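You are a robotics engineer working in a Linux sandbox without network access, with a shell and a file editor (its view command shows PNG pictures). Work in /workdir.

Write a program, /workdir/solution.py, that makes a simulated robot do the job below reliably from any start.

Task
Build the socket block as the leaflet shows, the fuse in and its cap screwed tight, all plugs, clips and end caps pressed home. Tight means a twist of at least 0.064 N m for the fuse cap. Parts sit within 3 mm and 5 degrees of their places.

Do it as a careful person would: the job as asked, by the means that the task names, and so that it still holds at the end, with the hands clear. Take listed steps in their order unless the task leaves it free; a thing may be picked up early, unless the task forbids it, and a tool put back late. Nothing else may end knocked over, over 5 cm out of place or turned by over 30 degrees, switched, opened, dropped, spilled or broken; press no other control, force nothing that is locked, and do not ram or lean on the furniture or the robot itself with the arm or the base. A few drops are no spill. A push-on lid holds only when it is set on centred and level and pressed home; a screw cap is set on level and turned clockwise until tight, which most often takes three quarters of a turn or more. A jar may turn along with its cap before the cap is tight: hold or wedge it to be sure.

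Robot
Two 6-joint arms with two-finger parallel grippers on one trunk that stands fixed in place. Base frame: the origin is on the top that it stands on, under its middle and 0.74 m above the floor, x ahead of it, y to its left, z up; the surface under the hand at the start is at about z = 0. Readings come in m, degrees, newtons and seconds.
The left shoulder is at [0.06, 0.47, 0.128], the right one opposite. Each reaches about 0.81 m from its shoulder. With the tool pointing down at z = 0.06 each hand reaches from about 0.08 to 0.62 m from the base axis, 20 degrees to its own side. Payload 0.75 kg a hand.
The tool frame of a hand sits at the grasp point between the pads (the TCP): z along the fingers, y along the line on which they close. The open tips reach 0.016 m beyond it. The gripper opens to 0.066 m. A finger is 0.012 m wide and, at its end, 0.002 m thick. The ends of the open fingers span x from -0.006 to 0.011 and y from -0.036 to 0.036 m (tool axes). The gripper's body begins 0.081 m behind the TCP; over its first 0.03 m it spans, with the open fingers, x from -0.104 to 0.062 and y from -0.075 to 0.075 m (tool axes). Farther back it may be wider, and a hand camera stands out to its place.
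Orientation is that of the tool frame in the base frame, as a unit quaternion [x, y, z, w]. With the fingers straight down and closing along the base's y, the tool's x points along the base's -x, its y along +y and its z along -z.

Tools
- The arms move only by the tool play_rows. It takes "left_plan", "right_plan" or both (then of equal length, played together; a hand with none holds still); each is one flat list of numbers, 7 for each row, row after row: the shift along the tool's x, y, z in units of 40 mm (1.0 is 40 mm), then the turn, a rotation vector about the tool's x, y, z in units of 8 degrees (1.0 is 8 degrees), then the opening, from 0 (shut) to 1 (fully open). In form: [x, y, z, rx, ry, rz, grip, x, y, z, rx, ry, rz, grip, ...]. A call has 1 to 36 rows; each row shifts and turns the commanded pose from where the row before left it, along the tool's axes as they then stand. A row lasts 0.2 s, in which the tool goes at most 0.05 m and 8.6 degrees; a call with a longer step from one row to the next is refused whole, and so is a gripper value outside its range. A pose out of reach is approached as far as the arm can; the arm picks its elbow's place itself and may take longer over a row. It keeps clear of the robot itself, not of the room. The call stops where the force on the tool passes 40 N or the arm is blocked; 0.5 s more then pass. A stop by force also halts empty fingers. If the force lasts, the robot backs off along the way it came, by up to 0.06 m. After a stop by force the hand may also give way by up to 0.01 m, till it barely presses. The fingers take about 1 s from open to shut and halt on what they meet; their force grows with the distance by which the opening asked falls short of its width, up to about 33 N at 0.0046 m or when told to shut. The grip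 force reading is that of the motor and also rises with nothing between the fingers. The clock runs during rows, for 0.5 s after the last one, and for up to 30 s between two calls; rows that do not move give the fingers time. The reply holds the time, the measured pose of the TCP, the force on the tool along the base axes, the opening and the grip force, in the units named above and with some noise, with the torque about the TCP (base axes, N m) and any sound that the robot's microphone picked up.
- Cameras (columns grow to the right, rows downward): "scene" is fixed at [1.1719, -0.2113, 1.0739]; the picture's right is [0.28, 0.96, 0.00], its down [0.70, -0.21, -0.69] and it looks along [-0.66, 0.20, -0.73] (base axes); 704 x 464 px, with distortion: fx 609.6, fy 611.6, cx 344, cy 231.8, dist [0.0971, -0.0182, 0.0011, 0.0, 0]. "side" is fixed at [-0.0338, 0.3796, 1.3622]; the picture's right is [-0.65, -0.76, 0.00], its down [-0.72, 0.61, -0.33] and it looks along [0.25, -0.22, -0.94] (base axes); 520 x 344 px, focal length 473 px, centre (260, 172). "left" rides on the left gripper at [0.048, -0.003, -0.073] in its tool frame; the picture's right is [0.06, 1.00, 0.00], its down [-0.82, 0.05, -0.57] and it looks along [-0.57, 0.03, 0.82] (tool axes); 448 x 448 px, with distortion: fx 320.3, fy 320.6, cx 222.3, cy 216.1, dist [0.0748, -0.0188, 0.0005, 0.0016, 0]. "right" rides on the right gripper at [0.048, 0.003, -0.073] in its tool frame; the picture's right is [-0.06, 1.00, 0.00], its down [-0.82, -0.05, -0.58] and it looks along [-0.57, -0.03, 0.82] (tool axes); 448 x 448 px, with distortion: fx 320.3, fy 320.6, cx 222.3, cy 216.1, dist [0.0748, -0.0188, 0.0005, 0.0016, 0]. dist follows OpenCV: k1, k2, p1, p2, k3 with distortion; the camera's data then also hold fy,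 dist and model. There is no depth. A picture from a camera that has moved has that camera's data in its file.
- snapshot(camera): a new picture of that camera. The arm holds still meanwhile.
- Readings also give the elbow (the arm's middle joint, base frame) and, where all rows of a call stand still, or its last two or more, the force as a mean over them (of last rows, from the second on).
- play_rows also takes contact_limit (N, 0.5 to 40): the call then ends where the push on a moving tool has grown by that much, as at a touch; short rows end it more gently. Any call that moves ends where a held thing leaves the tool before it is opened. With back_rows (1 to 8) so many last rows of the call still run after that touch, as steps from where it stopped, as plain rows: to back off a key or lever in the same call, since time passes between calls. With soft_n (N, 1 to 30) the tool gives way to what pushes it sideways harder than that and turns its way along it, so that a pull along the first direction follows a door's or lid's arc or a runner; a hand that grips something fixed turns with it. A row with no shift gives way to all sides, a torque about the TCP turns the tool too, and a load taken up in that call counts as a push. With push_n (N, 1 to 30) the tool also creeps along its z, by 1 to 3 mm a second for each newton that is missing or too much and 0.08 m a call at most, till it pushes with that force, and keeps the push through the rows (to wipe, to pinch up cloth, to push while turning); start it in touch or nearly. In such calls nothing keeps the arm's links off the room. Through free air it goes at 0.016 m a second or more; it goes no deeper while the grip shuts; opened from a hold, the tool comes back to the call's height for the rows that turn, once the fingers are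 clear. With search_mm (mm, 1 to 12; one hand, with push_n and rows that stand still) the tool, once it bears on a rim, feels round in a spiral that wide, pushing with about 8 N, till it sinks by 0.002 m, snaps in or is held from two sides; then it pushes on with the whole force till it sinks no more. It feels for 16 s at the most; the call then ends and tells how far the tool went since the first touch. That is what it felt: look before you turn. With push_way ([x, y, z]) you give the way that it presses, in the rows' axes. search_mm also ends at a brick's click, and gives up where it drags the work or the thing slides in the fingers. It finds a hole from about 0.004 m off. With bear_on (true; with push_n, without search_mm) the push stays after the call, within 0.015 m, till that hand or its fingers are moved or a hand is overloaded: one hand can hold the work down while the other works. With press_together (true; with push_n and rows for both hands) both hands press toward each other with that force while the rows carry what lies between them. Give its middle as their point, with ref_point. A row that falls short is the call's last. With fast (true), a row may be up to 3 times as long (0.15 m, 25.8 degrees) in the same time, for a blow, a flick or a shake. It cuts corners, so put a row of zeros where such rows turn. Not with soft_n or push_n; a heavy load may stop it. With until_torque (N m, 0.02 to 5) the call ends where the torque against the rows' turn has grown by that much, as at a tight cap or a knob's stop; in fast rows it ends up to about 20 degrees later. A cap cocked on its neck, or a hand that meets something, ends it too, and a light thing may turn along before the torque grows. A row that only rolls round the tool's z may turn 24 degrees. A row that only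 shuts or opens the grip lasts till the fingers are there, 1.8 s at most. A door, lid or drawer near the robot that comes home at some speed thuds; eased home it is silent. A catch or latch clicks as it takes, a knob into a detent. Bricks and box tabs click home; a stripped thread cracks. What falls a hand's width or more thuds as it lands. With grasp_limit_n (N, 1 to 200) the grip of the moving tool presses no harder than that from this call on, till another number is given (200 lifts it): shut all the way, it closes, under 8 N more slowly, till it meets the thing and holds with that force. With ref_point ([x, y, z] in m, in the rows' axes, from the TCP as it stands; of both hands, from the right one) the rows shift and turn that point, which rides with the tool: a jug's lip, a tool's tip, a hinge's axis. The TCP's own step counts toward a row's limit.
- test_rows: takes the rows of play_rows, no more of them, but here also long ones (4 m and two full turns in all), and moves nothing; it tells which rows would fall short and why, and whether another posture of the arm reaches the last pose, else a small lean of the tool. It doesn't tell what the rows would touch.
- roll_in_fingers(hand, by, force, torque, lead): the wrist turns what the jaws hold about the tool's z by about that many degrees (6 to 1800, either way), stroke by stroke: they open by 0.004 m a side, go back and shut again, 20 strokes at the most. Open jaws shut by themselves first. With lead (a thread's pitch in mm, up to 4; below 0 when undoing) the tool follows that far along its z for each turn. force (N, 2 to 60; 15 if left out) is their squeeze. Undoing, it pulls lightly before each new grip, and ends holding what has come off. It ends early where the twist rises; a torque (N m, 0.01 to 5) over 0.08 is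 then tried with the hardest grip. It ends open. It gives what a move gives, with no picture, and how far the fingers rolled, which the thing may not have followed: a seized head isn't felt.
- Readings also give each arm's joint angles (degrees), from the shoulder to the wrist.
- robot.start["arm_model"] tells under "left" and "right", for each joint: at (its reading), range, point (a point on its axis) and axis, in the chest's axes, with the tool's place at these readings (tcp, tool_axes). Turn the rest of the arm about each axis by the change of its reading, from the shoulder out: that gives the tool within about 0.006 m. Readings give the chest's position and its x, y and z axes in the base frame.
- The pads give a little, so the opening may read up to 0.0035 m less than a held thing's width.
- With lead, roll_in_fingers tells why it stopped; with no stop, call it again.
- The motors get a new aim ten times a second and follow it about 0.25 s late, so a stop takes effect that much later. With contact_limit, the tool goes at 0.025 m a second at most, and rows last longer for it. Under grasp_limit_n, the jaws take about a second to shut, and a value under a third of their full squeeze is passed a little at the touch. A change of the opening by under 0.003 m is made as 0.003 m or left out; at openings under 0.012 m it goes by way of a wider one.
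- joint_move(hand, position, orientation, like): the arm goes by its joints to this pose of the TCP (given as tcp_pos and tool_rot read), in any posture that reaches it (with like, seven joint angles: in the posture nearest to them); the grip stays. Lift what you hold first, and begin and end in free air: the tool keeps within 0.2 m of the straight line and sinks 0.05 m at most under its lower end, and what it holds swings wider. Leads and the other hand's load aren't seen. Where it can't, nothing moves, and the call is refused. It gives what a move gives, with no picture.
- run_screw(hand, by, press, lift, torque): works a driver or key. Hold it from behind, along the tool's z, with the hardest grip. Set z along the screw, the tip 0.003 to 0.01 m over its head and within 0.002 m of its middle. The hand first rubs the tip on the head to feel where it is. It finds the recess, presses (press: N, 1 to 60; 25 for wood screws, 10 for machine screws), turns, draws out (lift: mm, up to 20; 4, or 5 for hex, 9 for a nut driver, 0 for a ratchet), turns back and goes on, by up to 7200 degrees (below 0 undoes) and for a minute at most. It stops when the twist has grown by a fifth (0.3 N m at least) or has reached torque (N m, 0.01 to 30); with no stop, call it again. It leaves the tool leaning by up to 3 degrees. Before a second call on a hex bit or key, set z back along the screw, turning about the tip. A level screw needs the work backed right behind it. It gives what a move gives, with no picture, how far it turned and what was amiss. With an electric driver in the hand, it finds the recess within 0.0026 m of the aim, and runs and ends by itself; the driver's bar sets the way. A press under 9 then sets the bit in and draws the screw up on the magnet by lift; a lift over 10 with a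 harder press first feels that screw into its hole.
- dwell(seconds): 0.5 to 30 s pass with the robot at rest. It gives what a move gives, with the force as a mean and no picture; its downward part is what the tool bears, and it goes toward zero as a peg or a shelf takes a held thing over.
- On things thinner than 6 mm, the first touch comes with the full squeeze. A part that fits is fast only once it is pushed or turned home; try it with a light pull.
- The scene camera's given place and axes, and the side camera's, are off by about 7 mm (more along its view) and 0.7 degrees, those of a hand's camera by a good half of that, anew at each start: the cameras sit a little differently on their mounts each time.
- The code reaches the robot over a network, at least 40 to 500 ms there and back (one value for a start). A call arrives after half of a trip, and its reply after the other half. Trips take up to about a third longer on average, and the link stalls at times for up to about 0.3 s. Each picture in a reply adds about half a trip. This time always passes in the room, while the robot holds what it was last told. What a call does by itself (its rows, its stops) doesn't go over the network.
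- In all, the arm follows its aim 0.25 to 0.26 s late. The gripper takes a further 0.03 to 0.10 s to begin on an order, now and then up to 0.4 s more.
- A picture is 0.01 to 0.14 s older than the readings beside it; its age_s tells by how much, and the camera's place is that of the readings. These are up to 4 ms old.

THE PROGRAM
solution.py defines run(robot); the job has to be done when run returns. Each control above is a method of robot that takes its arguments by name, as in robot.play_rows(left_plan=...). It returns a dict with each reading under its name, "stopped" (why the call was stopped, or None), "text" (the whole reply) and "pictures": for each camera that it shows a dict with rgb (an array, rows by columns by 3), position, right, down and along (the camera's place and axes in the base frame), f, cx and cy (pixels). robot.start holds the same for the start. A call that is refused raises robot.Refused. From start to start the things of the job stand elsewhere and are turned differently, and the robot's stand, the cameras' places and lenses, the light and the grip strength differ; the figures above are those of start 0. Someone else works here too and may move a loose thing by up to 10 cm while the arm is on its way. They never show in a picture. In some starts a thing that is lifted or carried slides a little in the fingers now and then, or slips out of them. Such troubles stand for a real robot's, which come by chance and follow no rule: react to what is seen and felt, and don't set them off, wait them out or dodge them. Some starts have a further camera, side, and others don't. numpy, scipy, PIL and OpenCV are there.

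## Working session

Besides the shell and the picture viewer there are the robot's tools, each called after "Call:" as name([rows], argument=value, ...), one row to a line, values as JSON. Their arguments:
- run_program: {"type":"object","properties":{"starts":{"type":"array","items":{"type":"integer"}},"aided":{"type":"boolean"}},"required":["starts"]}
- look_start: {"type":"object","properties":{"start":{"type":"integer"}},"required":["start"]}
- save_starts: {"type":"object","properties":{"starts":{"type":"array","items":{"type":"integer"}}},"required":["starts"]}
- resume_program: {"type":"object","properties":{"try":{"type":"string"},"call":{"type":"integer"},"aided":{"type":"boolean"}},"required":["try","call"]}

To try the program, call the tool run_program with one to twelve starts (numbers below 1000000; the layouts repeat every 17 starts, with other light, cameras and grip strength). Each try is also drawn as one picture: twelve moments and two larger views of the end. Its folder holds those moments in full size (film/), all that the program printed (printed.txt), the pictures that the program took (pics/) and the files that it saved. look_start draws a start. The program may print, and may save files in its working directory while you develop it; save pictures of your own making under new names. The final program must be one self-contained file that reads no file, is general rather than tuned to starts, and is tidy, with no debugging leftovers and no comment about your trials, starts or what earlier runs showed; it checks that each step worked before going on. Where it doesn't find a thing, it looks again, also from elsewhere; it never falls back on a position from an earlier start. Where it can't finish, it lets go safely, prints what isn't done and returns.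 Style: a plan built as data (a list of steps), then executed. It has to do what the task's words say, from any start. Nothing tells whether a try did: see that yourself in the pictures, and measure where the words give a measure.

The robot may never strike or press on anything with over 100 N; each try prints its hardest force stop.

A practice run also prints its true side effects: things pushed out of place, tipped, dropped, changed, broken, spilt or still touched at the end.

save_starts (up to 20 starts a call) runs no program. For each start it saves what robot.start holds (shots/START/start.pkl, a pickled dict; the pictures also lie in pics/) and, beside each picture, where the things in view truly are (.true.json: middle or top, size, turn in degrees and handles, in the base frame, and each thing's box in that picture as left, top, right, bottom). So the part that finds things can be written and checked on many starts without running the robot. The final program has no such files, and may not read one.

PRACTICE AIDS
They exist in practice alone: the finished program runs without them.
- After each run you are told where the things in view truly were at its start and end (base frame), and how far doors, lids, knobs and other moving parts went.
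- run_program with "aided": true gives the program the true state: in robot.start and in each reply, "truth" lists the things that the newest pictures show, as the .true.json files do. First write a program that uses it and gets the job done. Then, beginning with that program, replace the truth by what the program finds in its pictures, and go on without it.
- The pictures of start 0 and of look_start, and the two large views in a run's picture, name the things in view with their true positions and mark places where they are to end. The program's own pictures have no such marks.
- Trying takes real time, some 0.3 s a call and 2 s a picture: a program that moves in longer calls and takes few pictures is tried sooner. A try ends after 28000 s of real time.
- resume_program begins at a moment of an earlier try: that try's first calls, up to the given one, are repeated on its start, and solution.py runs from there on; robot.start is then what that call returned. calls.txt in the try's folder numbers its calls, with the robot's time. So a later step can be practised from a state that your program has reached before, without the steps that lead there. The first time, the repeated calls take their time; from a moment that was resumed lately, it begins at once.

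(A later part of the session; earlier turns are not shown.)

```bash
cd /workdir; ls runs | tail -12; wc -l src/*.py; cat tmp/s.sh; for s in 1 2 4 6 9 12 14 15; do echo == $s; grep -cE "" runs/024_start$s/log.txt; grep -E "TROUBLE|FAILED|STOPPED|HEARD pop|MEND" runs/024_start$s/log.txt | cut -c1-170; done
```

```text
021_start7
022_start6
023_start10
023_start7
024_start1
024_start12
024_start14
024_start15
024_start2
024_start4
024_start6
024_start9
   184 src/a_geom.py
   155 src/b_shape.py
   204 src/c_models.py
   236 src/d_view.py
   112 src/e_calib.py
   206 src/f_arm.py
   307 src/g_find.py
   234 src/h_cell.py
   232 src/i_grasp.py
   297 src/j_hands.py
   463 src/k_job.py
  2630 total
#!/bin/bash
# s.sh RUN : key lines ; s.sh RUN a b : all lines between calls a and b
f=/workdir/runs/$1/log.txt
if [ -z "$2" ]; then grep -aE "TROUBLE|FAILED|RESULT|STOPPED|Error|end;" $f | sed -E 's/ +/ /g; s/\[ /[/g' | cut -c1-${W:-130}
else awk -v a=$2 -v b=$3 '{n=substr($1,2)+0; if ($1 ~ /^\[[0-9]+\]$/) on=(n>=a && n<=b); if (on) print}' $f | grep -av "^\[[0-9]*\] saved" | sed -E 's/ +/ /g; s/\[ /[/g; s/\[(-?[0-9]+, )+-?[0-9]+\] //' | cut -c1-${W:-170}; fi
== 1
1110
[409] TROUBLE Trouble('the left hand did not get the red outlet') 
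[422] TROUBLE Trouble('the left hand did not get the red outlet') 
[1047] STOPPED right right hand out of reach, approached as far as the arm can
[1048] STOPPED right right hand out of reach, approached as far as the arm can
[1049] STOPPED right right hand out of reach, approached as far as the arm can
[1051] TROUBLE Trouble('the right hand did not get the clip') 
[1061] STOPPED right right hand out of reach, approached as far as the arm can
[1062] STOPPED right right hand out of reach, approached as far as the arm can
[1063] STOPPED right right hand out of reach, approached as far as the arm can
[1064] STOPPED right right hand out of reach, approached as far as the arm can
[1065] STOPPED right right hand out of reach, approached as far as the arm can
[1066] STOPPED right right hand out of reach, approached as far as the arm can
[1068] TROUBLE Trouble('the right hand did not get the clip') 
[1081] STOPPED right right hand out of reach, approached as far as the arm can
[1082] STOPPED right right hand out of reach, approached as far as the arm can
[1083] STOPPED right right hand out of reach, approached as far as the arm can
[1085] TROUBLE Trouble('the right hand did not get the clip') 
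[1096] STOPPED right right hand out of reach, approached as far as the arm can
[1097] STOPPED right right hand out of reach, approached as far as the arm can
[1099] TROUBLE Trouble('the right hand did not get the clip') 
[1109] STOPPED right right hand out of reach, approached as far as the arm can
[1110] STOPPED right right hand out of reach, approached as far as the arm can
[1111] STOPPED right right hand out of reach, approached as far as the arm can
[1113] TROUBLE Trouble('the right hand did not get the clip') 
[1125] STOPPED right right hand out of reach, approached as far as the arm can
[1126] STOPPED right right hand out of reach, approached as far as the arm can
[1127] STOPPED right right hand out of reach, approached as far as the arm can
[1129] TROUBLE Trouble('the right hand did not get the clip') 
[1557] TROUBLE Trouble('the purple stick finds no way into its place') 
[1636] TROUBLE Trouble('the purple stick finds no way into its place') 
[1923] TROUBLE Trouble('the plug timer is not in its place') 
[1975] TROUBLE Trouble('the plug timer is nowhere to be seen') 
[2055] STOPPED left stopped in row 6 (left hand): the arm was blocked; the commanded pose is now the measured one
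[2055] TROUBLE Trouble('the left arm met something') 
[2056] HEARD pop
[2157] TROUBLE Trouble('the plug timer finds no way into its place') 
[2169] TROUBLE Trouble('the plug timer finds no way into its place') 
[2331] STOPPED left stopped in row 10 (left hand): the force on the tool passed its limit at 40 N (the readings are from after the stop); the commanded pose is now the me
[2333] TROUBLE Trouble('the plug timer does not go home') 
[2365] TROUBLE Trouble('the plug timer finds no way into its place') 
[2365] FAILED review plug timer the plug timer finds no way into its place
[2424] STOPPED right stopped in row 6 (right hand): the force on the tool passed its limit at 40 N (the readings are from after the stop); the commanded pose is now the m
== 2
1166
[322] TROUBLE Trouble("the white outlet does not go under the rail's lips") 
[398] TROUBLE Trouble("the white outlet does not go under the rail's lips") 
[656] TROUBLE Trouble("the red outlet does not go under the rail's lips") 
[834] TROUBLE Trouble("the charger module does not go under the rail's lips") 
[917] TROUBLE Trouble("the charger module does not go under the rail's lips") 
[998] TROUBLE Trouble("the charger module does not go under the rail's lips") 
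[1093] TROUBLE Trouble("the charger module does not go under the rail's lips") 
[1294] TROUBLE Trouble("the data module does not go under the rail's lips") 
[1924] STOPPED left stopped in row 1 (left hand): the force on the tool passed its limit at 47 N (the readings are from after the stop); the commanded pose is now the mea
[1926] TROUBLE Trouble('the left hand did not get the phone charger') 
[2064] HEARD pop
== 4
842
[201] STOPPED left stopped in row 1 (left hand): the force on the tool passed its limit at 41 N (the readings are from after the stop); the commanded pose is now the meas
[203] TROUBLE Trouble('the left hand did not get the white outlet') 
[307] HEARD pop
[953] HEARD pop
[953] STOPPED left stopped in row 6 (left hand): the held thing left the tool; the commanded pose is now the measured one
[953] TROUBLE Slip('the fuse cap slipped out of the left hand') 
[1009] TROUBLE Trouble('the fuse cap is nowhere to be seen') 
[1061] TROUBLE Trouble('the fuse cap is nowhere to be seen') 
[1087] TROUBLE Trouble('no way to take the fuse cap to its place') 
[1099] TROUBLE Trouble('no way to take the fuse cap to its place') 
[1112] TROUBLE Trouble('no way to take the fuse cap to its place') 
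[1125] TROUBLE Trouble('no way to take the fuse cap to its place') 
[1138] TROUBLE Trouble('no way to take the fuse cap to its place') 
[1138] FAILED fuse cap no way to take the fuse cap to its place
[1423] HEARD pop
[1513] HEARD pop
[1660] TROUBLE Trouble('the left hand did not get the teal stick') 
== 6
1070
[54] STOPPED left left hand out of reach, approached as far as the arm can
[55] STOPPED left left hand out of reach, approached as far as the arm can
[56] STOPPED left left hand out of reach, approached as far as the arm can
[58] TROUBLE Trouble('the left hand did not get the end cap') 
[67] STOPPED left left hand out of reach, approached as far as the arm can
[68] STOPPED left left hand out of reach, approached as far as the arm can
[69] STOPPED left left hand out of reach, approached as far as the arm can
[71] TROUBLE Trouble('the left hand did not get the end cap') 
[80] STOPPED left left hand out of reach, approached as far as the arm can
[81] STOPPED left left hand out of reach, approached as far as the arm can
[82] STOPPED left left hand out of reach, approached as far as the arm can
[83] STOPPED left left hand out of reach, approached as far as the arm can
[84] STOPPED left left hand out of reach, approached as far as the arm can
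[85] STOPPED left left hand out of reach, approached as far as the arm can
[87] TROUBLE Trouble('the left hand did not get the end cap') 
[96] STOPPED left left hand out of reach, approached as far as the arm can
[97] STOPPED left left hand out of reach, approached as far as the arm can
[98] STOPPED left left hand out of reach, approached as far as the arm can
[100] TROUBLE Trouble('the left hand did not get the end cap') 
[193] STOPPED left stopped in row 8 (left hand): the held thing left the tool; the commanded pose is now the measured one
[193] TROUBLE Slip('the switch module slipped out of the left hand') 
[321] STOPPED left stopped in row 7 (left hand): the held thing left the tool; the commanded pose is now the measured one
[321] TROUBLE Slip('the white outlet slipped out of the left hand') 
[551] STOPPED left stopped in row 8 (left hand): the held thing left the tool; the commanded pose is now the measured one
[551] TROUBLE Slip('the red outlet slipped out of the left hand') 
[1142] TROUBLE Trouble('the clip does not go in') 
[1182] TROUBLE Trouble('the left hand did not get the outlet tester') 
[1199] TROUBLE Trouble('the left hand did not get the outlet tester') 
[1261] TROUBLE Trouble('the left hand did not get the outlet tester') 
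[1312] TROUBLE Trouble('the left hand did not get the outlet tester') 
[1325] TROUBLE Trouble('the left hand did not get the outlet tester') 
[1372] TROUBLE Trouble('the left hand did not get the outlet tester') 
[1382] TROUBLE Trouble('the left hand did not get the outlet tester') 
[1382] FAILED outlet tester the left hand did not get the outlet tester
[1412] TROUBLE Trouble('the left hand did not get the plug timer') 
[1464] TROUBLE Trouble('the left hand did not get the plug timer') 
[1474] TROUBLE Trouble('the left hand did not get the plug timer') 
[1540] TROUBLE Trouble('the plug timer finds no way into its place') 
[1645] TROUBLE Trouble('the phone charger finds no way into its place') 
[1714] TROUBLE Trouble('the purple stick does not go in') 
[1725] TROUBLE Trouble('the purple stick finds no way into its place') 
[1802] TROUBLE Trouble('the purple stick finds no way into its place') 
[1861] TROUBLE Trouble('the purple stick finds no way into its place') 
[1873] TROUBLE Trouble('the purple stick finds no way into its place') 
[1972] STOPPED left stopped in row 5 (left hand): the force on the tool passed its limit at 42 N (the readings are from after the stop); the commanded pose is now the mea
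[2005] STOPPED left stopped in row 4 (left hand): the force on the tool passed its limit at 40 N (the readings are from after the stop); the commanded pose is now the mea
[2036] STOPPED left stopped in row 4 (left hand): the force on the tool passed its limit at 40 N (the readings are from after the stop); the commanded pose is now the mea
[2038] TROUBLE Trouble('the purple stick does not go home') 
[2060] HEARD pop
[2120] HEARD pop
[2140] TROUBLE Trouble('the purple stick does not go home') 
[2140] FAILED purple stick the purple stick does not go home
[2308] TROUBLE Trouble('the fuse cap is not down on its neck') 
== 9
897
[161] TROUBLE Trouble('the end cap does not go in') 
[385] HEARD pop
[467] TROUBLE Trouble('the left hand did not get the red outlet') 
[775] TROUBLE Trouble('the fuse is not down in its holder') 
[797] TROUBLE Trouble('no way to take the fuse to its place') 
[805] TROUBLE Trouble('no way to take the fuse to its place') 
[813] TROUBLE Trouble('no way to take the fuse to its place') 
[823] TROUBLE Trouble('no way to take the fuse to its place') 
[831] TROUBLE Trouble('no way to take the fuse to its place') 
[839] TROUBLE Trouble('no way to take the fuse to its place') 
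[839] FAILED fuse no way to take the fuse to its place
[899] TROUBLE Trouble('the fuse cap does not go on its neck') 
[1203] HEARD pop
[1284] HEARD pop
[1345] TROUBLE Trouble('the left hand did not get the phone charger') 
[1372] TROUBLE Trouble('the phone charger finds no way into its place') 
[1383] TROUBLE Trouble('the phone charger finds no way into its place') 
[1437] TROUBLE Trouble('the left hand did not get the phone charger') 
[1695] HEARD pop, snap
[1724] STOPPED left stopped in row 5 (left hand): the force on the tool passed its limit at 45 N (the readings are from after the stop); the commanded pose is now the mea
[1747] STOPPED left stopped in row 5 (left hand): the force on the tool passed its limit at 41 N (the readings are from after the stop); the commanded pose is now the mea
== 12
824
[74] TROUBLE Trouble('the end cap is no longer where it was') 
[341] HEARD pop
[360] STOPPED right stopped in row 6 (right hand): the held thing left the tool; the commanded pose is now the measured one
[360] TROUBLE Slip('the grey outlet slipped out of the right hand') 
[781] TROUBLE Trouble('the right hand did not get the fuse cap') 
[825] TROUBLE Trouble('the fuse cap does not go on its neck') 
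[842] TROUBLE Trouble('the right hand did not get the fuse cap') 
[843] TROUBLE Trouble('no place to put the fuse cap down') 
[878] TROUBLE Trouble('the left arm does not reach') 
[878] TROUBLE Trouble('no place to put the fuse cap down') 
[921] HEARD pop
[934] HEARD pop
[949] HEARD pop
[966] STOPPED left stopped in row 8 (left hand): the held thing left the tool; the commanded pose is now the measured one
[966] TROUBLE Slip('the fuse cap slipped out of the left hand') 
[996] TROUBLE Trouble('no way to take the fuse cap to its place') 
[996] FAILED fuse cap no way to take the fuse cap to its place
[1150] STOPPED left left hand out of reach, approached as far as the arm can
[1151] STOPPED left left hand out of reach, approached as far as the arm can
[1152] STOPPED left left hand out of reach, approached as far as the arm can
[1154] TROUBLE Trouble('the left hand did not get the outlet tester') 
== 14
980
[334] TROUBLE Trouble("the white outlet does not go under the rail's lips") 
[526] TROUBLE Trouble("the grey outlet does not go under the rail's lips") 
[671] TROUBLE Trouble('the red outlet is no longer where it was') 
[926] TROUBLE Trouble("the data module does not go under the rail's lips") 
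[1292] TROUBLE Trouble('the clip does not go in') 
== 15
990
[225] TROUBLE Trouble('the right hand did not get the white outlet') 
[375] TROUBLE Trouble("the grey outlet does not go under the rail's lips") 
[453] TROUBLE Trouble("the grey outlet does not go under the rail's lips") 
[533] HEARD pop
[793] TROUBLE Trouble("the data module does not go under the rail's lips") 
[869] TROUBLE Trouble("the data module does not go under the rail's lips") 
[1424] TROUBLE Trouble('the right hand did not get the plug timer') 
[1725] TROUBLE Trouble('the pink stick finds no way into its place') 
```

```bash
cd /workdir; cat src/k_job.py
```

```text
# ---------------------------------------------------------------- the job

NEEDS = {"press": Needs(8, 58), "slide": Needs(25, 52), "drop": Needs(45, 30), "screw": Needs(4, 40)}


class Step(collections.namedtuple("Step", "action part carrier place aside clear", defaults=(0.0, 12.0))):
    """One step: place is the part's final pose in its carrier's frame; it comes from clear above, and from aside along the rail."""

    @property
    def key(self):
        return self.part, self.place[1, 3]


def seat(x, y, z, yaw):
    return shift(x, y, z) @ turn(EZ, yaw)


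MODULES = ("switch module", "white outlet", "grey outlet", "red outlet", "charger module", "data module")
PLAN = [
    Step("press", "end cap", "rail", seat(0, 160.3, 33.9, 90), 2.5, 14),
    *(Step("slide", name, "rail", seat(0, 126 - 50 * k, 38, -90)) for k, name in enumerate(MODULES)),
    Step("press", "end cap", "rail", seat(0, -160.3, 33.9, 90), -2.5, 14),
    Step("drop", "fuse", "switch module", seat(10.2, 0, 20, 0)),
    Step("screw", "fuse cap", "switch module", seat(10.2, 0, 30, 0)),
    Step("press", "clip", "rail", seat(47, 75, 27.9, 90)),
    Step("press", "clip", "rail", seat(47, -75, 27.9, 90)),
    Step("press", "outlet tester", "white outlet", seat(0, 0, 41, 90)),
    Step("press", "plug timer", "grey outlet", seat(0, 0, 37.1, 90)),
    Step("press", "phone charger", "red outlet", seat(0, 0, 38.8, 90)),
    Step("press", "purple stick", "charger module", seat(-12, 0, 40, 90)),
    Step("press", "pink stick", "charger module", seat(12, 0, 36.8, 90)),
    Step("press", "teal stick", "data module", seat(-12, 0, 38.6, 90)),
    Step("press", "white stick", "data module", seat(12, 0, 42.7, 90)),
]
# The parts, in the order in which they are easiest to tell from one another.
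KIT = ("red outlet", "charger module", "data module", "outlet tester", "switch module", "white outlet", "grey outlet", "plug timer", "end cap",
       "end cap", "phone charger", "teal stick", "pink stick", "purple stick", "white stick", "clip", "clip", "fuse cap", "fuse")
TRACK, MOUTH = seat(0, 0, 38, -90), -175.1
ON_TRACK, IN_SEAT = spread(1.0, 2.0, 0.3, 0.3, 0.3, 1.2), spread(1.5, 1.5, 2.5, 2, 2, 2)
MISSES = np.stack(np.meshgrid(np.arange(-4, 4.1, 0.2), np.arange(-4, 4.1, 0.2), indexing="ij"), -1)
CAP_GRASP = pose(DOWN, (0, 0, 14.2)) @ shift(x=-1.5)
# The twist in N m that the wrist must read for the cap to count as tight, the joint's own friction included.
TIGHT = 0.11
WIGGLE = np.array([(0, 0, 0, 1.5 * np.cos(a), 0.6 * np.sin(a), 1.5 * np.sin(a)) for a in np.arange(8) * np.pi / 2] + [np.zeros(6)])


def alike(kind, T):
    """The poses that are the same as T to this kind of part."""
    return [T @ turn(EZ, spin) @ pose(S) for S in kind.same for spin in (range(0, 360, 30) if kind.is_round else (0,))]


def nearest(kind, T, other):
    """The pose that is the same as T to this kind of part, and turned most like another."""
    T = min(alike(kind, T), key=lambda A: norm(gap(A, other)[3:]))
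    return T @ turn(EZ, heading((inv(T) @ other)[:3, 0])) if kind.is_round else T


class Job(Hands):
    """The steps of the leaflet. Each action looks how far its step has got, and does what is left."""

    def __init__(self, robot):
        super().__init__(robot)
        self.parts = [Part(name) for name in KIT]
        self.named("fuse").T = shift(*FUSE_HOLDER, BOARD_TOP + 18)
        self.chosen, self.excused = {}, 0

    def named(self, name):
        return next((part for part in self.parts if part.name == name), None)

    def home(self, step):
        return (self.rail if step.carrier == "rail" else self.named(step.carrier).T) @ step.place

    def choose(self, step):
        """The part for a step: of the loose ones of its kind, the one that is easiest to bring."""
        if step.key not in self.chosen:
            parts = [part for part in self.parts if part.name == step.part and part not in self.chosen.values()]
            goals = alike(parts[0].kind, self.home(step))
            costs = [1e3 if part.T is None or len(parts) == 1 else Planner(self, part, goals, NEEDS[step.action]).plan()[0] for part in parts]
            self.chosen[step.key] = parts[int(np.argmin(costs))]
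            self.chosen[step.key].carrier = self.named(step.carrier)
        return self.chosen[step.key]

    def error(self, step):
        """How far a step's part is from its home: across, in height, and in turn; and the whole step to it."""
        part = self.choose(step)
        error = gap(part.T, nearest(part.kind, self.home(step), part.T))
        return norm(error[:2]), error[2], norm(error[3:]), error

    def recall(self, step):
        """The step's part; one that was lost is searched for, and may turn out to be in its place."""
        part = self.choose(step)
        if part.T is None and self.holder(part) is None:
            self.observe(part)
            across, height, turned, error = self.error(step)
            if part.kind.stands:
                part.placed = abs(error[0]) < 3.5 and abs(height) < 3 and turned < 8 and MOUTH < part.T[1, 3] < 135
            else:
                part.placed = across < 3.5 and height < 0.65 * part.kind.tip and turned < 12
        return part

    def refit(self, part, views):
        """Fits a part that sits in the block to pictures; returns whether they show it."""
        if part.kind.stands:
            cov, starts = ON_TRACK, [self.rail @ shift(y=(inv(self.rail) @ part.T)[1, 3] + y) @ TRACK for y in (0, -3.5, 3.5, -7, 7)]
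        else:
            cov, starts = IN_SEAT, [shift(0, y, z) @ part.T for y, z in ((0, 0), (0, 4), (0, -4), (3, 0), (-3, 0))]
        evidences, blockers = self.evidence(part, views)
        found = max((Sighting(part.kind, T, evidences, blockers, (6, 4, 3, 2), cov).node for T in starts), key=lambda n: n.support - 0.4 * n.expected)
        log("measure", part.name, gap(found.T, part.T), f"edges {found.share:.2f}/{found.expected:.0f}", "at", (inv(self.rail) @ found.T)[:3, 3], f"{heading(found.T[:3, 0]):.1f}", "rail", gap(self.rail, np.eye(4))[[0, 1, 5]])
        shots("measure", views, [(part.kind.shape, found.T)])
        if found.share < 0.62:
            return False
        change = found.T @ inv(part.T)
        for other in self.resting():
            if other is part or other.placed and other.carrier is part:
                other.T = change @ other.T
        return True

    def measure(self, part):
        """Looks at a part that sits in the block, from more sides if need be; returns whether it is there."""
        for views in self.circle(part.T[:3, 3], 190, (-50, 50, 0, 110)):
            if len(views) > 1 and self.refit(part, views):
                return True
        return False

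    def check(self, step):
        """Measures how far a placed part is from its home, and raises if it is not there."""
        part = self.choose(step)
        if not self.measure(part):
            part.lose(part.T)
            raise Trouble(f"the {part.name} is not in its place")
        log("RESULT", part.name, part.snapped, self.error(step)[3])
        return self.error(step)

    def aim(self, step):
        """Brings a part over its home and measures it there with both cameras; returns the arm and the part's goal."""
        part = self.choose(step)
        if part.carrier and self.holder(part) is None:
            self.measure(part.carrier)
        for _ in range(3):
            arm, goal = self.fetch(part, alike(part.kind, self.home(step)), NEEDS[step.action])
            self.carry(arm, shift(z=part.kind.tip + step.clear) @ goal)
            views = self.watch(arm)
            self.inspect(arm, views, exact=True)
            if part.carrier:
                self.refit(part.carrier, views)
            goal = nearest(part.kind, self.home(step), arm.load)
            if norm(gap(goal, arm.load)[3:]) < 25 and not np.isnan(arm.solve(goal @ part.grasp)).any():
                return arm, goal
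        raise Trouble(f"the {part.name} does not come to lie right in a hand")

    def enter(self, arm, T, forces, aside=0.0):
        """Feels for the opening over the tool's pose T, and raises if there is none; the part comes down from aside."""
        chance, part, snaps = np.exp(-0.5 * (MISSES ** 2).sum(-1) / 0.8 ** 2), arm.held, arm.sounds["snap"]
        depth = part.kind.tip
        arm.follow(arm.line(shift(0, aside, gap(arm.tool, T)[2]) @ T, 10))
        arm.follow(arm.line(shift(0, aside, depth + 3) @ T, 10))
        for _ in range(10):
            best = np.unravel_index(cv2.GaussianBlur(chance, (0, 0), 3).argmax(), chance.shape)
            rim = shift(*MISSES[best], depth) @ T
            if not arm.settle(shift(z=1.8) @ rim, 0.4, 6, (1, 1, 3)):
                break
            log("  hover", MISSES[best], gap(arm.tool, shift(z=depth) @ T))
            for k, force in enumerate(forces):
                arm.follow([arm.solve(shift(z=min(gap(arm.tool, rim)[2], 0.5) - 1.5) @ rim)], force=-force * EZ)
                error = gap(arm.tool, shift(z=depth) @ T)
                log("  feel", force, error, arm.reply[arm.hand + "_ft_force"])
                if error[2] < -max(2.8, 0.3 * depth * (not part.kind.is_round)) or arm.sounds["snap"] > snaps:
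                    return
                if k >= 3 and error[2] > -1.5:
                    break
            chance *= 1 - 0.85 * np.exp(-0.5 * ((MISSES - error[:2]) ** 2).sum(-1) / 0.6 ** 2)
            arm.follow(arm.line(shift(z=2.5 - error[2]) @ arm.tool), force=np.zeros(3))
        part.leads *= 0.3
        raise Trouble(f"the {part.name} finds no way into its place")

    def push(self, arm, T, snaps):
        """Presses straight down to the tool's pose T, harder wherever it sticks, until more than these snaps are heard."""
        T, force, relief = pose(T, (*arm.tool[:2, 3], T[2, 3])), 13.0, np.zeros(3)
        for _ in range(16):
            before = gap(arm.tool, T)
            if arm.sounds["snap"] > snaps or force > 37 or before[2] < -3 or norm(before[:2]) > 4:
                break
            q = arm.solve(shift(z=before[2]) @ T)
            if arm.follow(q + WIGGLE if force > 26 else [q], 1, relief - force * EZ, np.array([1, 0, 0, 1, 1, 1])):
                break
            felt = self.calibration.base[:3, :3] @ arm.reply[arm.hand + "_ft_force"]
            log("  push", force, gap(arm.tool, T), felt, relief[:2], f"bend {q[2]:.0f}")
            relief += 0.6 * felt * (1, 1, 0) * (norm(felt) > 29) * np.clip(1 - 6 / norm(felt[:2]), 0, 1)
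            force += 3.3 * (before[2] - gap(arm.tool, T)[2] < 2)
        arm.relax()
        return arm.sounds["snap"] > snaps

    def tamp(self, step):
        """Presses a part that stands in its place home with the shut fingertips; returns whether it snapped."""
        part = self.choose(step)
        top = part.T[:3, 3] + part.kind.shape.hi[:, 2].max() * EZ
        tools = np.array([pose(rot(EZ, yaw) @ DOWN, top) @ shift(-PAD_MIDDLE, 0, -TIP) for yaw in range(0, 360, 15)])
        ends = shift(z=-max(self.error(step)[1], 0)) @ tools
        room = room_of(ends, np.zeros(len(ends)), 0.0, self.obstacles(but=[part]))
        q = np.array([arm.solve(shift(z=20) @ tools) for arm in self.arms])
        cost = posture_cost(q) + strain(q, NEEDS["press"]) + np.where(room > 0.5, 0.5 * np.maximum(6 - room, 0), np.inf)
        if not np.isfinite(cost.min()):
            raise Trouble(f"no hand can press the {part.name} home")
        a, k = np.unravel_index(cost.argmin(), cost.shape)
        arm, snaps = self.arms[a], self.arms[a].sounds["snap"]
        self.park(arm.partner)
        arm.grip(0)
        self.travel(arm, q[a, k], 2)
        self.glance(arm)
        arm.follow(arm.line(shift(z=3) @ tools[k]))
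        arm.settle(shift(z=2) @ tools[k], 0.5, 5, (1, 1, 3))
        arm.follow(arm.line(shift(z=-0.5) @ tools[k]), force=-3 * EZ)
        log("tamp", part.name, arm.hand, gap(arm.tool, tools[k]))
        snapped = self.push(arm, ends[k], snaps)
        part.T = shift(z=min(gap(arm.tool, tools[k])[2], 0)) @ part.T
        self.withdraw(arm)
        return snapped

    def press(self, step):
        part = self.recall(step)
        if not part.placed:
            arm, goal = self.aim(step)
            snaps = arm.sounds["snap"]
            self.enter(arm, goal @ part.grasp, (0, 2, 4, 7, 10, 13), step.aside)
            part.snapped = part.fast = self.push(arm, goal @ part.grasp, snaps)
            log("pressed", part.name, part.snapped, gap(arm.load, goal))
            if not part.snapped:
                self.inspect(arm, [self.glance(a) for a in (arm, arm.partner) if not a.parked], exact=True)
                log("seen", gap(arm.load, goal))
                if gap(arm.load, goal)[2] > 0.72 * part.kind.tip or norm(gap(arm.load, goal)[:2]) > 5:
                    raise Trouble(f"the {part.name} does not go in")
            part.placed = True
            self.release(arm)
        for _ in range(3):
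            across, height, turned, _ = self.check(step)
            if part.carrier and across > 2 and self.measure(part.carrier):
                across, height, turned, _ = self.check(step)
            if across > 4 or turned > 15:
                break
            if part.fast and height < 2.2:
                return
            part.snapped |= self.tamp(step)
            part.fast = part.snapped or self.error(step)[1] < 1.2
        part.placed = part.snapped = part.fast = False
        raise Trouble(f"the {part.name} does not go home")

    def drop(self, step):
        part = self.recall(step)
        if not part.placed:
            arm, goal = self.aim(step)
            T = goal @ part.grasp
            self.enter(arm, T, (0, 1, 2, 3, 3, 3))
            for force in (1, 2, 3, 4):
                if gap(arm.tool, T)[2] > 2:
                    arm.follow(arm.line(T, 4), force=-force * EZ)
                    log("  sink", force, gap(arm.tool, T))
            part.placed = True
            self.release(arm)
            part.T = goal
        self.measure(part.carrier)
        across, height, _, _ = self.check(step)
        if across > 2.5 or height > 3:
            part.placed = False
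            raise Trouble(f"the {part.name} is not down in its holder")

    def orbit(self, arm, home, degrees, force=None):
        """Turns the tool clockwise round the cap's axis; returns the twist that the wrist is left with, in N m."""
        part = arm.held
        P = shift(z=max(arm.load[2, 3] - home[2, 3] - 0.5 * (force is not None), -0.5)) @ nearest(part.kind, home, arm.load)
        tools = [P @ turn(EZ, -a) @ part.grasp for a in np.linspace(0, degrees, int(abs(degrees) / 7) + 2)[1:]]
        if arm.follow(self.calibration.solve(arm, np.array(tools)), 2, force):
            raise Trouble(f"the {arm.hand} hand met something")
        return -arm.reading[:3, 2] @ arm.reply[arm.hand + "_moment"]

    def stroke(self, arm, home, way):
        """Turns the cap as far as the wrist rolls, clockwise if way is 1, and grips it anew; returns whether it was tight."""
        part, twists = arm.held, []
        while way * arm.q[5] < 118:
            twists.append(self.orbit(arm, home, 40 * way, -2 * EZ))
        log("stroke", np.array(twists), gap(arm.load, home)[:3], arm.reply[arm.hand + "_gripper_force"])
        if len(twists) > 4 and np.mean(twists[-5:]) > TIGHT:
            return True
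        arm.relax()
        P = shift(z=np.clip(arm.load[2, 3] - home[2, 3], 0, 3)) @ nearest(part.kind, home, arm.tool @ inv(CAP_GRASP))
        arm.grip(arm.width + 9)
        part.grasp = CAP_GRASP
        arm.follow(arm.line(P @ CAP_GRASP))
        self.orbit(arm, home, -150 * way - arm.q[5])
        P = pose(nearest(part.kind, home, arm.load), P[:3, 3])
        arm.settle(P @ CAP_GRASP, 0.6)
        arm.grip(0, grasp_limit_n=30)
        part.grasp = pinched(part.kind, inv(P) @ arm.tool)
        return False

    def set_on(self, step):
        """Sets the cap level on its neck; returns the arm that holds it."""
        arm, goal = self.aim(step)
        T = goal @ arm.held.grasp
        arm.follow(arm.line(shift(z=9) @ T, 5))
        arm.settle(shift(z=7) @ T, 0.4, 8, (1, 1, 3))
        for force in (0, 2, 4):
            arm.follow(arm.line(T, 3), force=-force * EZ)
        log("set on", gap(arm.load, goal))
        if gap(arm.load, goal)[2] > 6:
            arm.held.leads *= 0.3
            raise Trouble(f"the {arm.held.name} does not go on its neck")
        arm.held.placed = True
        return arm

    def screw(self, step):
        part = self.recall(step)
        if not part.fast:
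            arm = self.retake(part, part.T, NEEDS["screw"]) if part.placed else self.set_on(step)
            arm.grip(0, grasp_limit_n=30)
            part.fast = any(self.stroke(arm, self.home(step), 1) for _ in range(8))
            if not part.fast:
                for _ in range(5):
                    self.stroke(arm, self.home(step), -1)
                part.placed = False
                raise Trouble(f"the {part.name} does not get tight")
            arm.relax()
            self.release(arm)
            part.T = self.home(step)
            self.measure(part.carrier)
        across, height, _, _ = self.check(step)
        if across > 3 or height > 2.2:
            part.fast = False
            raise Trouble(f"the {part.name} is not down on its neck")

    def retake(self, part, goal, needs, later=None):
        """Takes a part that sits in the block in a grasp that serves up to the goal; returns the arm."""
        cost, arm, grasp = Planner(self, part, [goal], needs, later).direct()
        log("direct", cost, arm.hand)
        if not np.isfinite(cost):
            raise Trouble(f"no hand can take hold of the {part.name}")
        self.take(arm, part, grasp)
        return arm

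    def along(self, arm):
        """Where the module in the hand is, across the rail and along it."""
        return (inv(self.rail) @ arm.load)[:2, 3]

    def on_rail(self, arm, x, y, z=-0.5):
        return self.rail @ shift(x, y, z) @ TRACK @ arm.held.grasp

    def advance(self, arm, x, y, force):
        """Slides the module in the hand over the floor of the rail; returns by how much it lags."""
        way = np.sign(y - self.along(arm)[1])
        stopped = arm.follow(arm.line(self.on_rail(arm, x, y), 7), 1, way * force * EY - 1.5 * EZ)
        log("  slide to", round(y, 1), round(x, 1), force, gap(arm.tool, self.on_rail(arm, x, y, 0)), arm.reply[arm.hand + "_ft_force"])
        if stopped or gap(arm.tool, self.on_rail(arm, x, y, 0))[2] > 4:
            raise Trouble(f"the {arm.held.name} is jammed")
        return way * (y - self.along(arm)[1])

    def regrasp(self, arm):
        """Lets the module lie down flat on the pad, and takes it anew."""
        part = arm.held
        arm.relax()
        arm.grip(arm.width + 6)
        level = self.rail @ shift(*self.along(arm)) @ turn(EZ, heading((inv(self.rail) @ arm.load)[:3, 1])) @ TRACK
        found = Sighting(part.kind, level, *self.evidence(part, [self.glance(arm)]), (8, 5, 3, 2), spread(2, 2, 0.1, 0.1, 0.1, 2))
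        arm.grip(0)
        before, part.grasp = part.grasp, pinched(part.kind, inv(found.T) @ arm.tool)
        log("regrasp", found, gap(inv(part.grasp), inv(before)), f"width {arm.width:.1f}", "rail", gap(self.rail, np.eye(4))[[0, 1, 5]], f"bend {arm.q[2]:.0f}")

    def thread(self, arm):
        """Feels for the way under the rail's lips, and raises if there is none."""
        offsets, part = MISSES[:, 0, 0], arm.held
        chance = np.exp(-0.5 * (offsets / 0.8) ** 2)
        for _ in range(10):
            x = offsets[np.convolve(chance, np.hanning(9), "same").argmax()]
            arm.follow(arm.line(self.on_rail(arm, x, MOUTH - 3.5, 2)))
            arm.settle(self.on_rail(arm, x, MOUTH - 3.5, 1.5), 0.35, 6, (1, 3, 3))
            for force in (0.5, 2, 3):
                if gap(arm.tool, self.on_rail(arm, x, MOUTH, 0))[2] > 0.3:
                    arm.follow(arm.line(self.on_rail(arm, x, MOUTH - 3, -1)), force=-force * EZ)
            tried = self.along(arm)[0]
            log("  on pad", round(x, 1), gap(arm.tool, self.on_rail(arm, 0, MOUTH, 0)))
            if self.advance(arm, x, MOUTH + 6, 0.5) < 4.5 and self.advance(arm, x, MOUTH + 11, 1) < 5:
                return
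            chance *= 1 - 0.85 * np.exp(-0.5 * ((offsets - tried) / 0.45) ** 2)
            self.advance(arm, self.along(arm)[0], MOUTH - 4, 0.5)
        part.placed = self.along(arm)[1] > MOUTH
        self.release(arm)
        raise Trouble(f"the {part.name} does not go under the rail's lips")

    def shove(self, arm, end):
        """Slides the module in the hand along the rail, as far towards the end as the arm goes with ease, and lets it go."""
        stops = np.linspace(self.along(arm)[1], end, 60)
        tools = np.array([self.on_rail(arm, 0, y) for y in stops])
        bends = np.nan_to_num(arm.solve(np.array([tools, tools @ shift(z=-30)]))[..., 2]).min(0)
        end = end if bends.min() > min(28, bends[0] - 2) else stops[np.cumsum(bends < min(34, bends[0] - 1)) == 0][-1]
        force = 1.0
        while force < 4.3 and self.along(arm)[1] < end - 0.8:
            here = self.along(arm)[1]
            lag = self.advance(arm, 0, min(end, here + 25), force)
            force += 0.7 * (lag > 3.5 or end - here < 4.5)
        arm.relax()
        self.release(arm)

    def slide(self, step):
        part, end = self.recall(step), step.place[1, 3]
        for _ in range(6):
            if part.placed:
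                lag = -self.check(step)[3][1]
                if lag < 1.7:
                    return
                arm = self.retake(part, shift(y=min(lag, 60)) @ part.T, NEEDS["slide"], self.home(step))
            else:
                arm, entry = self.fetch(part, [self.rail @ shift(y=MOUTH - 9) @ TRACK], NEEDS["slide"], self.home(step))
                self.lower(arm, entry)
                part.placed = True
                self.regrasp(arm)
            if self.along(arm)[1] < MOUTH + 1:
                self.thread(arm)
            self.shove(arm, end)
        raise Trouble(f"the {part.name} does not slide home")

    def recover(self):
        """Lifts the hands clear after a step went wrong; what is in its place is let go first."""
        for arm in sorted(self.arms, key=lambda a: -a.tool[2, 3]):
            if arm.held is not None and arm.held.placed:
                self.release(arm)
            elif not arm.parked and arm.tool[2, 3] < 130:
                arm.follow(arm.line(shift(z=30) @ arm.tool, 6), force=np.zeros(3))

    def perform(self, step):
        """Tries a step until it is done; returns what stands in its way if it cannot be."""
        failures, trouble = 0, None
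        for _ in range(20):
            try:
                if trouble:
                    self.recover()
                    holder = self.holder(self.choose(step))
                    if holder and failures in (3, 5):
                        self.set_aside(holder)
                getattr(self, step.action)(step)
                return None
            except (Trouble, ValueError, self.robot.Refused) as caught:
                log("TROUBLE", repr(caught), "" if isinstance(caught, Trouble) else __import__("traceback").format_exc())
                trouble = caught
                failures += not isinstance(caught, Slip)
            if failures == 7:
                break
        return trouble

    def popped(self):
        """How many more parts have been heard to come out than to snap back in."""
        sounds = self.arms[0].sounds
        return sum(part.snapped for part in self.parts) - (sounds["snap"] - sounds["pop"]) - self.excused

    def mend(self, done):
        """Presses parts home again after one was heard to come out, the likeliest first."""
        pressed = [step for step in done[::-1] if step.action == "press"]
        for step in sorted(pressed, key=lambda s: s is not done[-1] and s.part != "end cap"):
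            if self.popped() > 0:
                log("MEND", step.part, self.popped())
                self.choose(step).fast = False
                self.perform(step)
        self.excused += self.popped()
```

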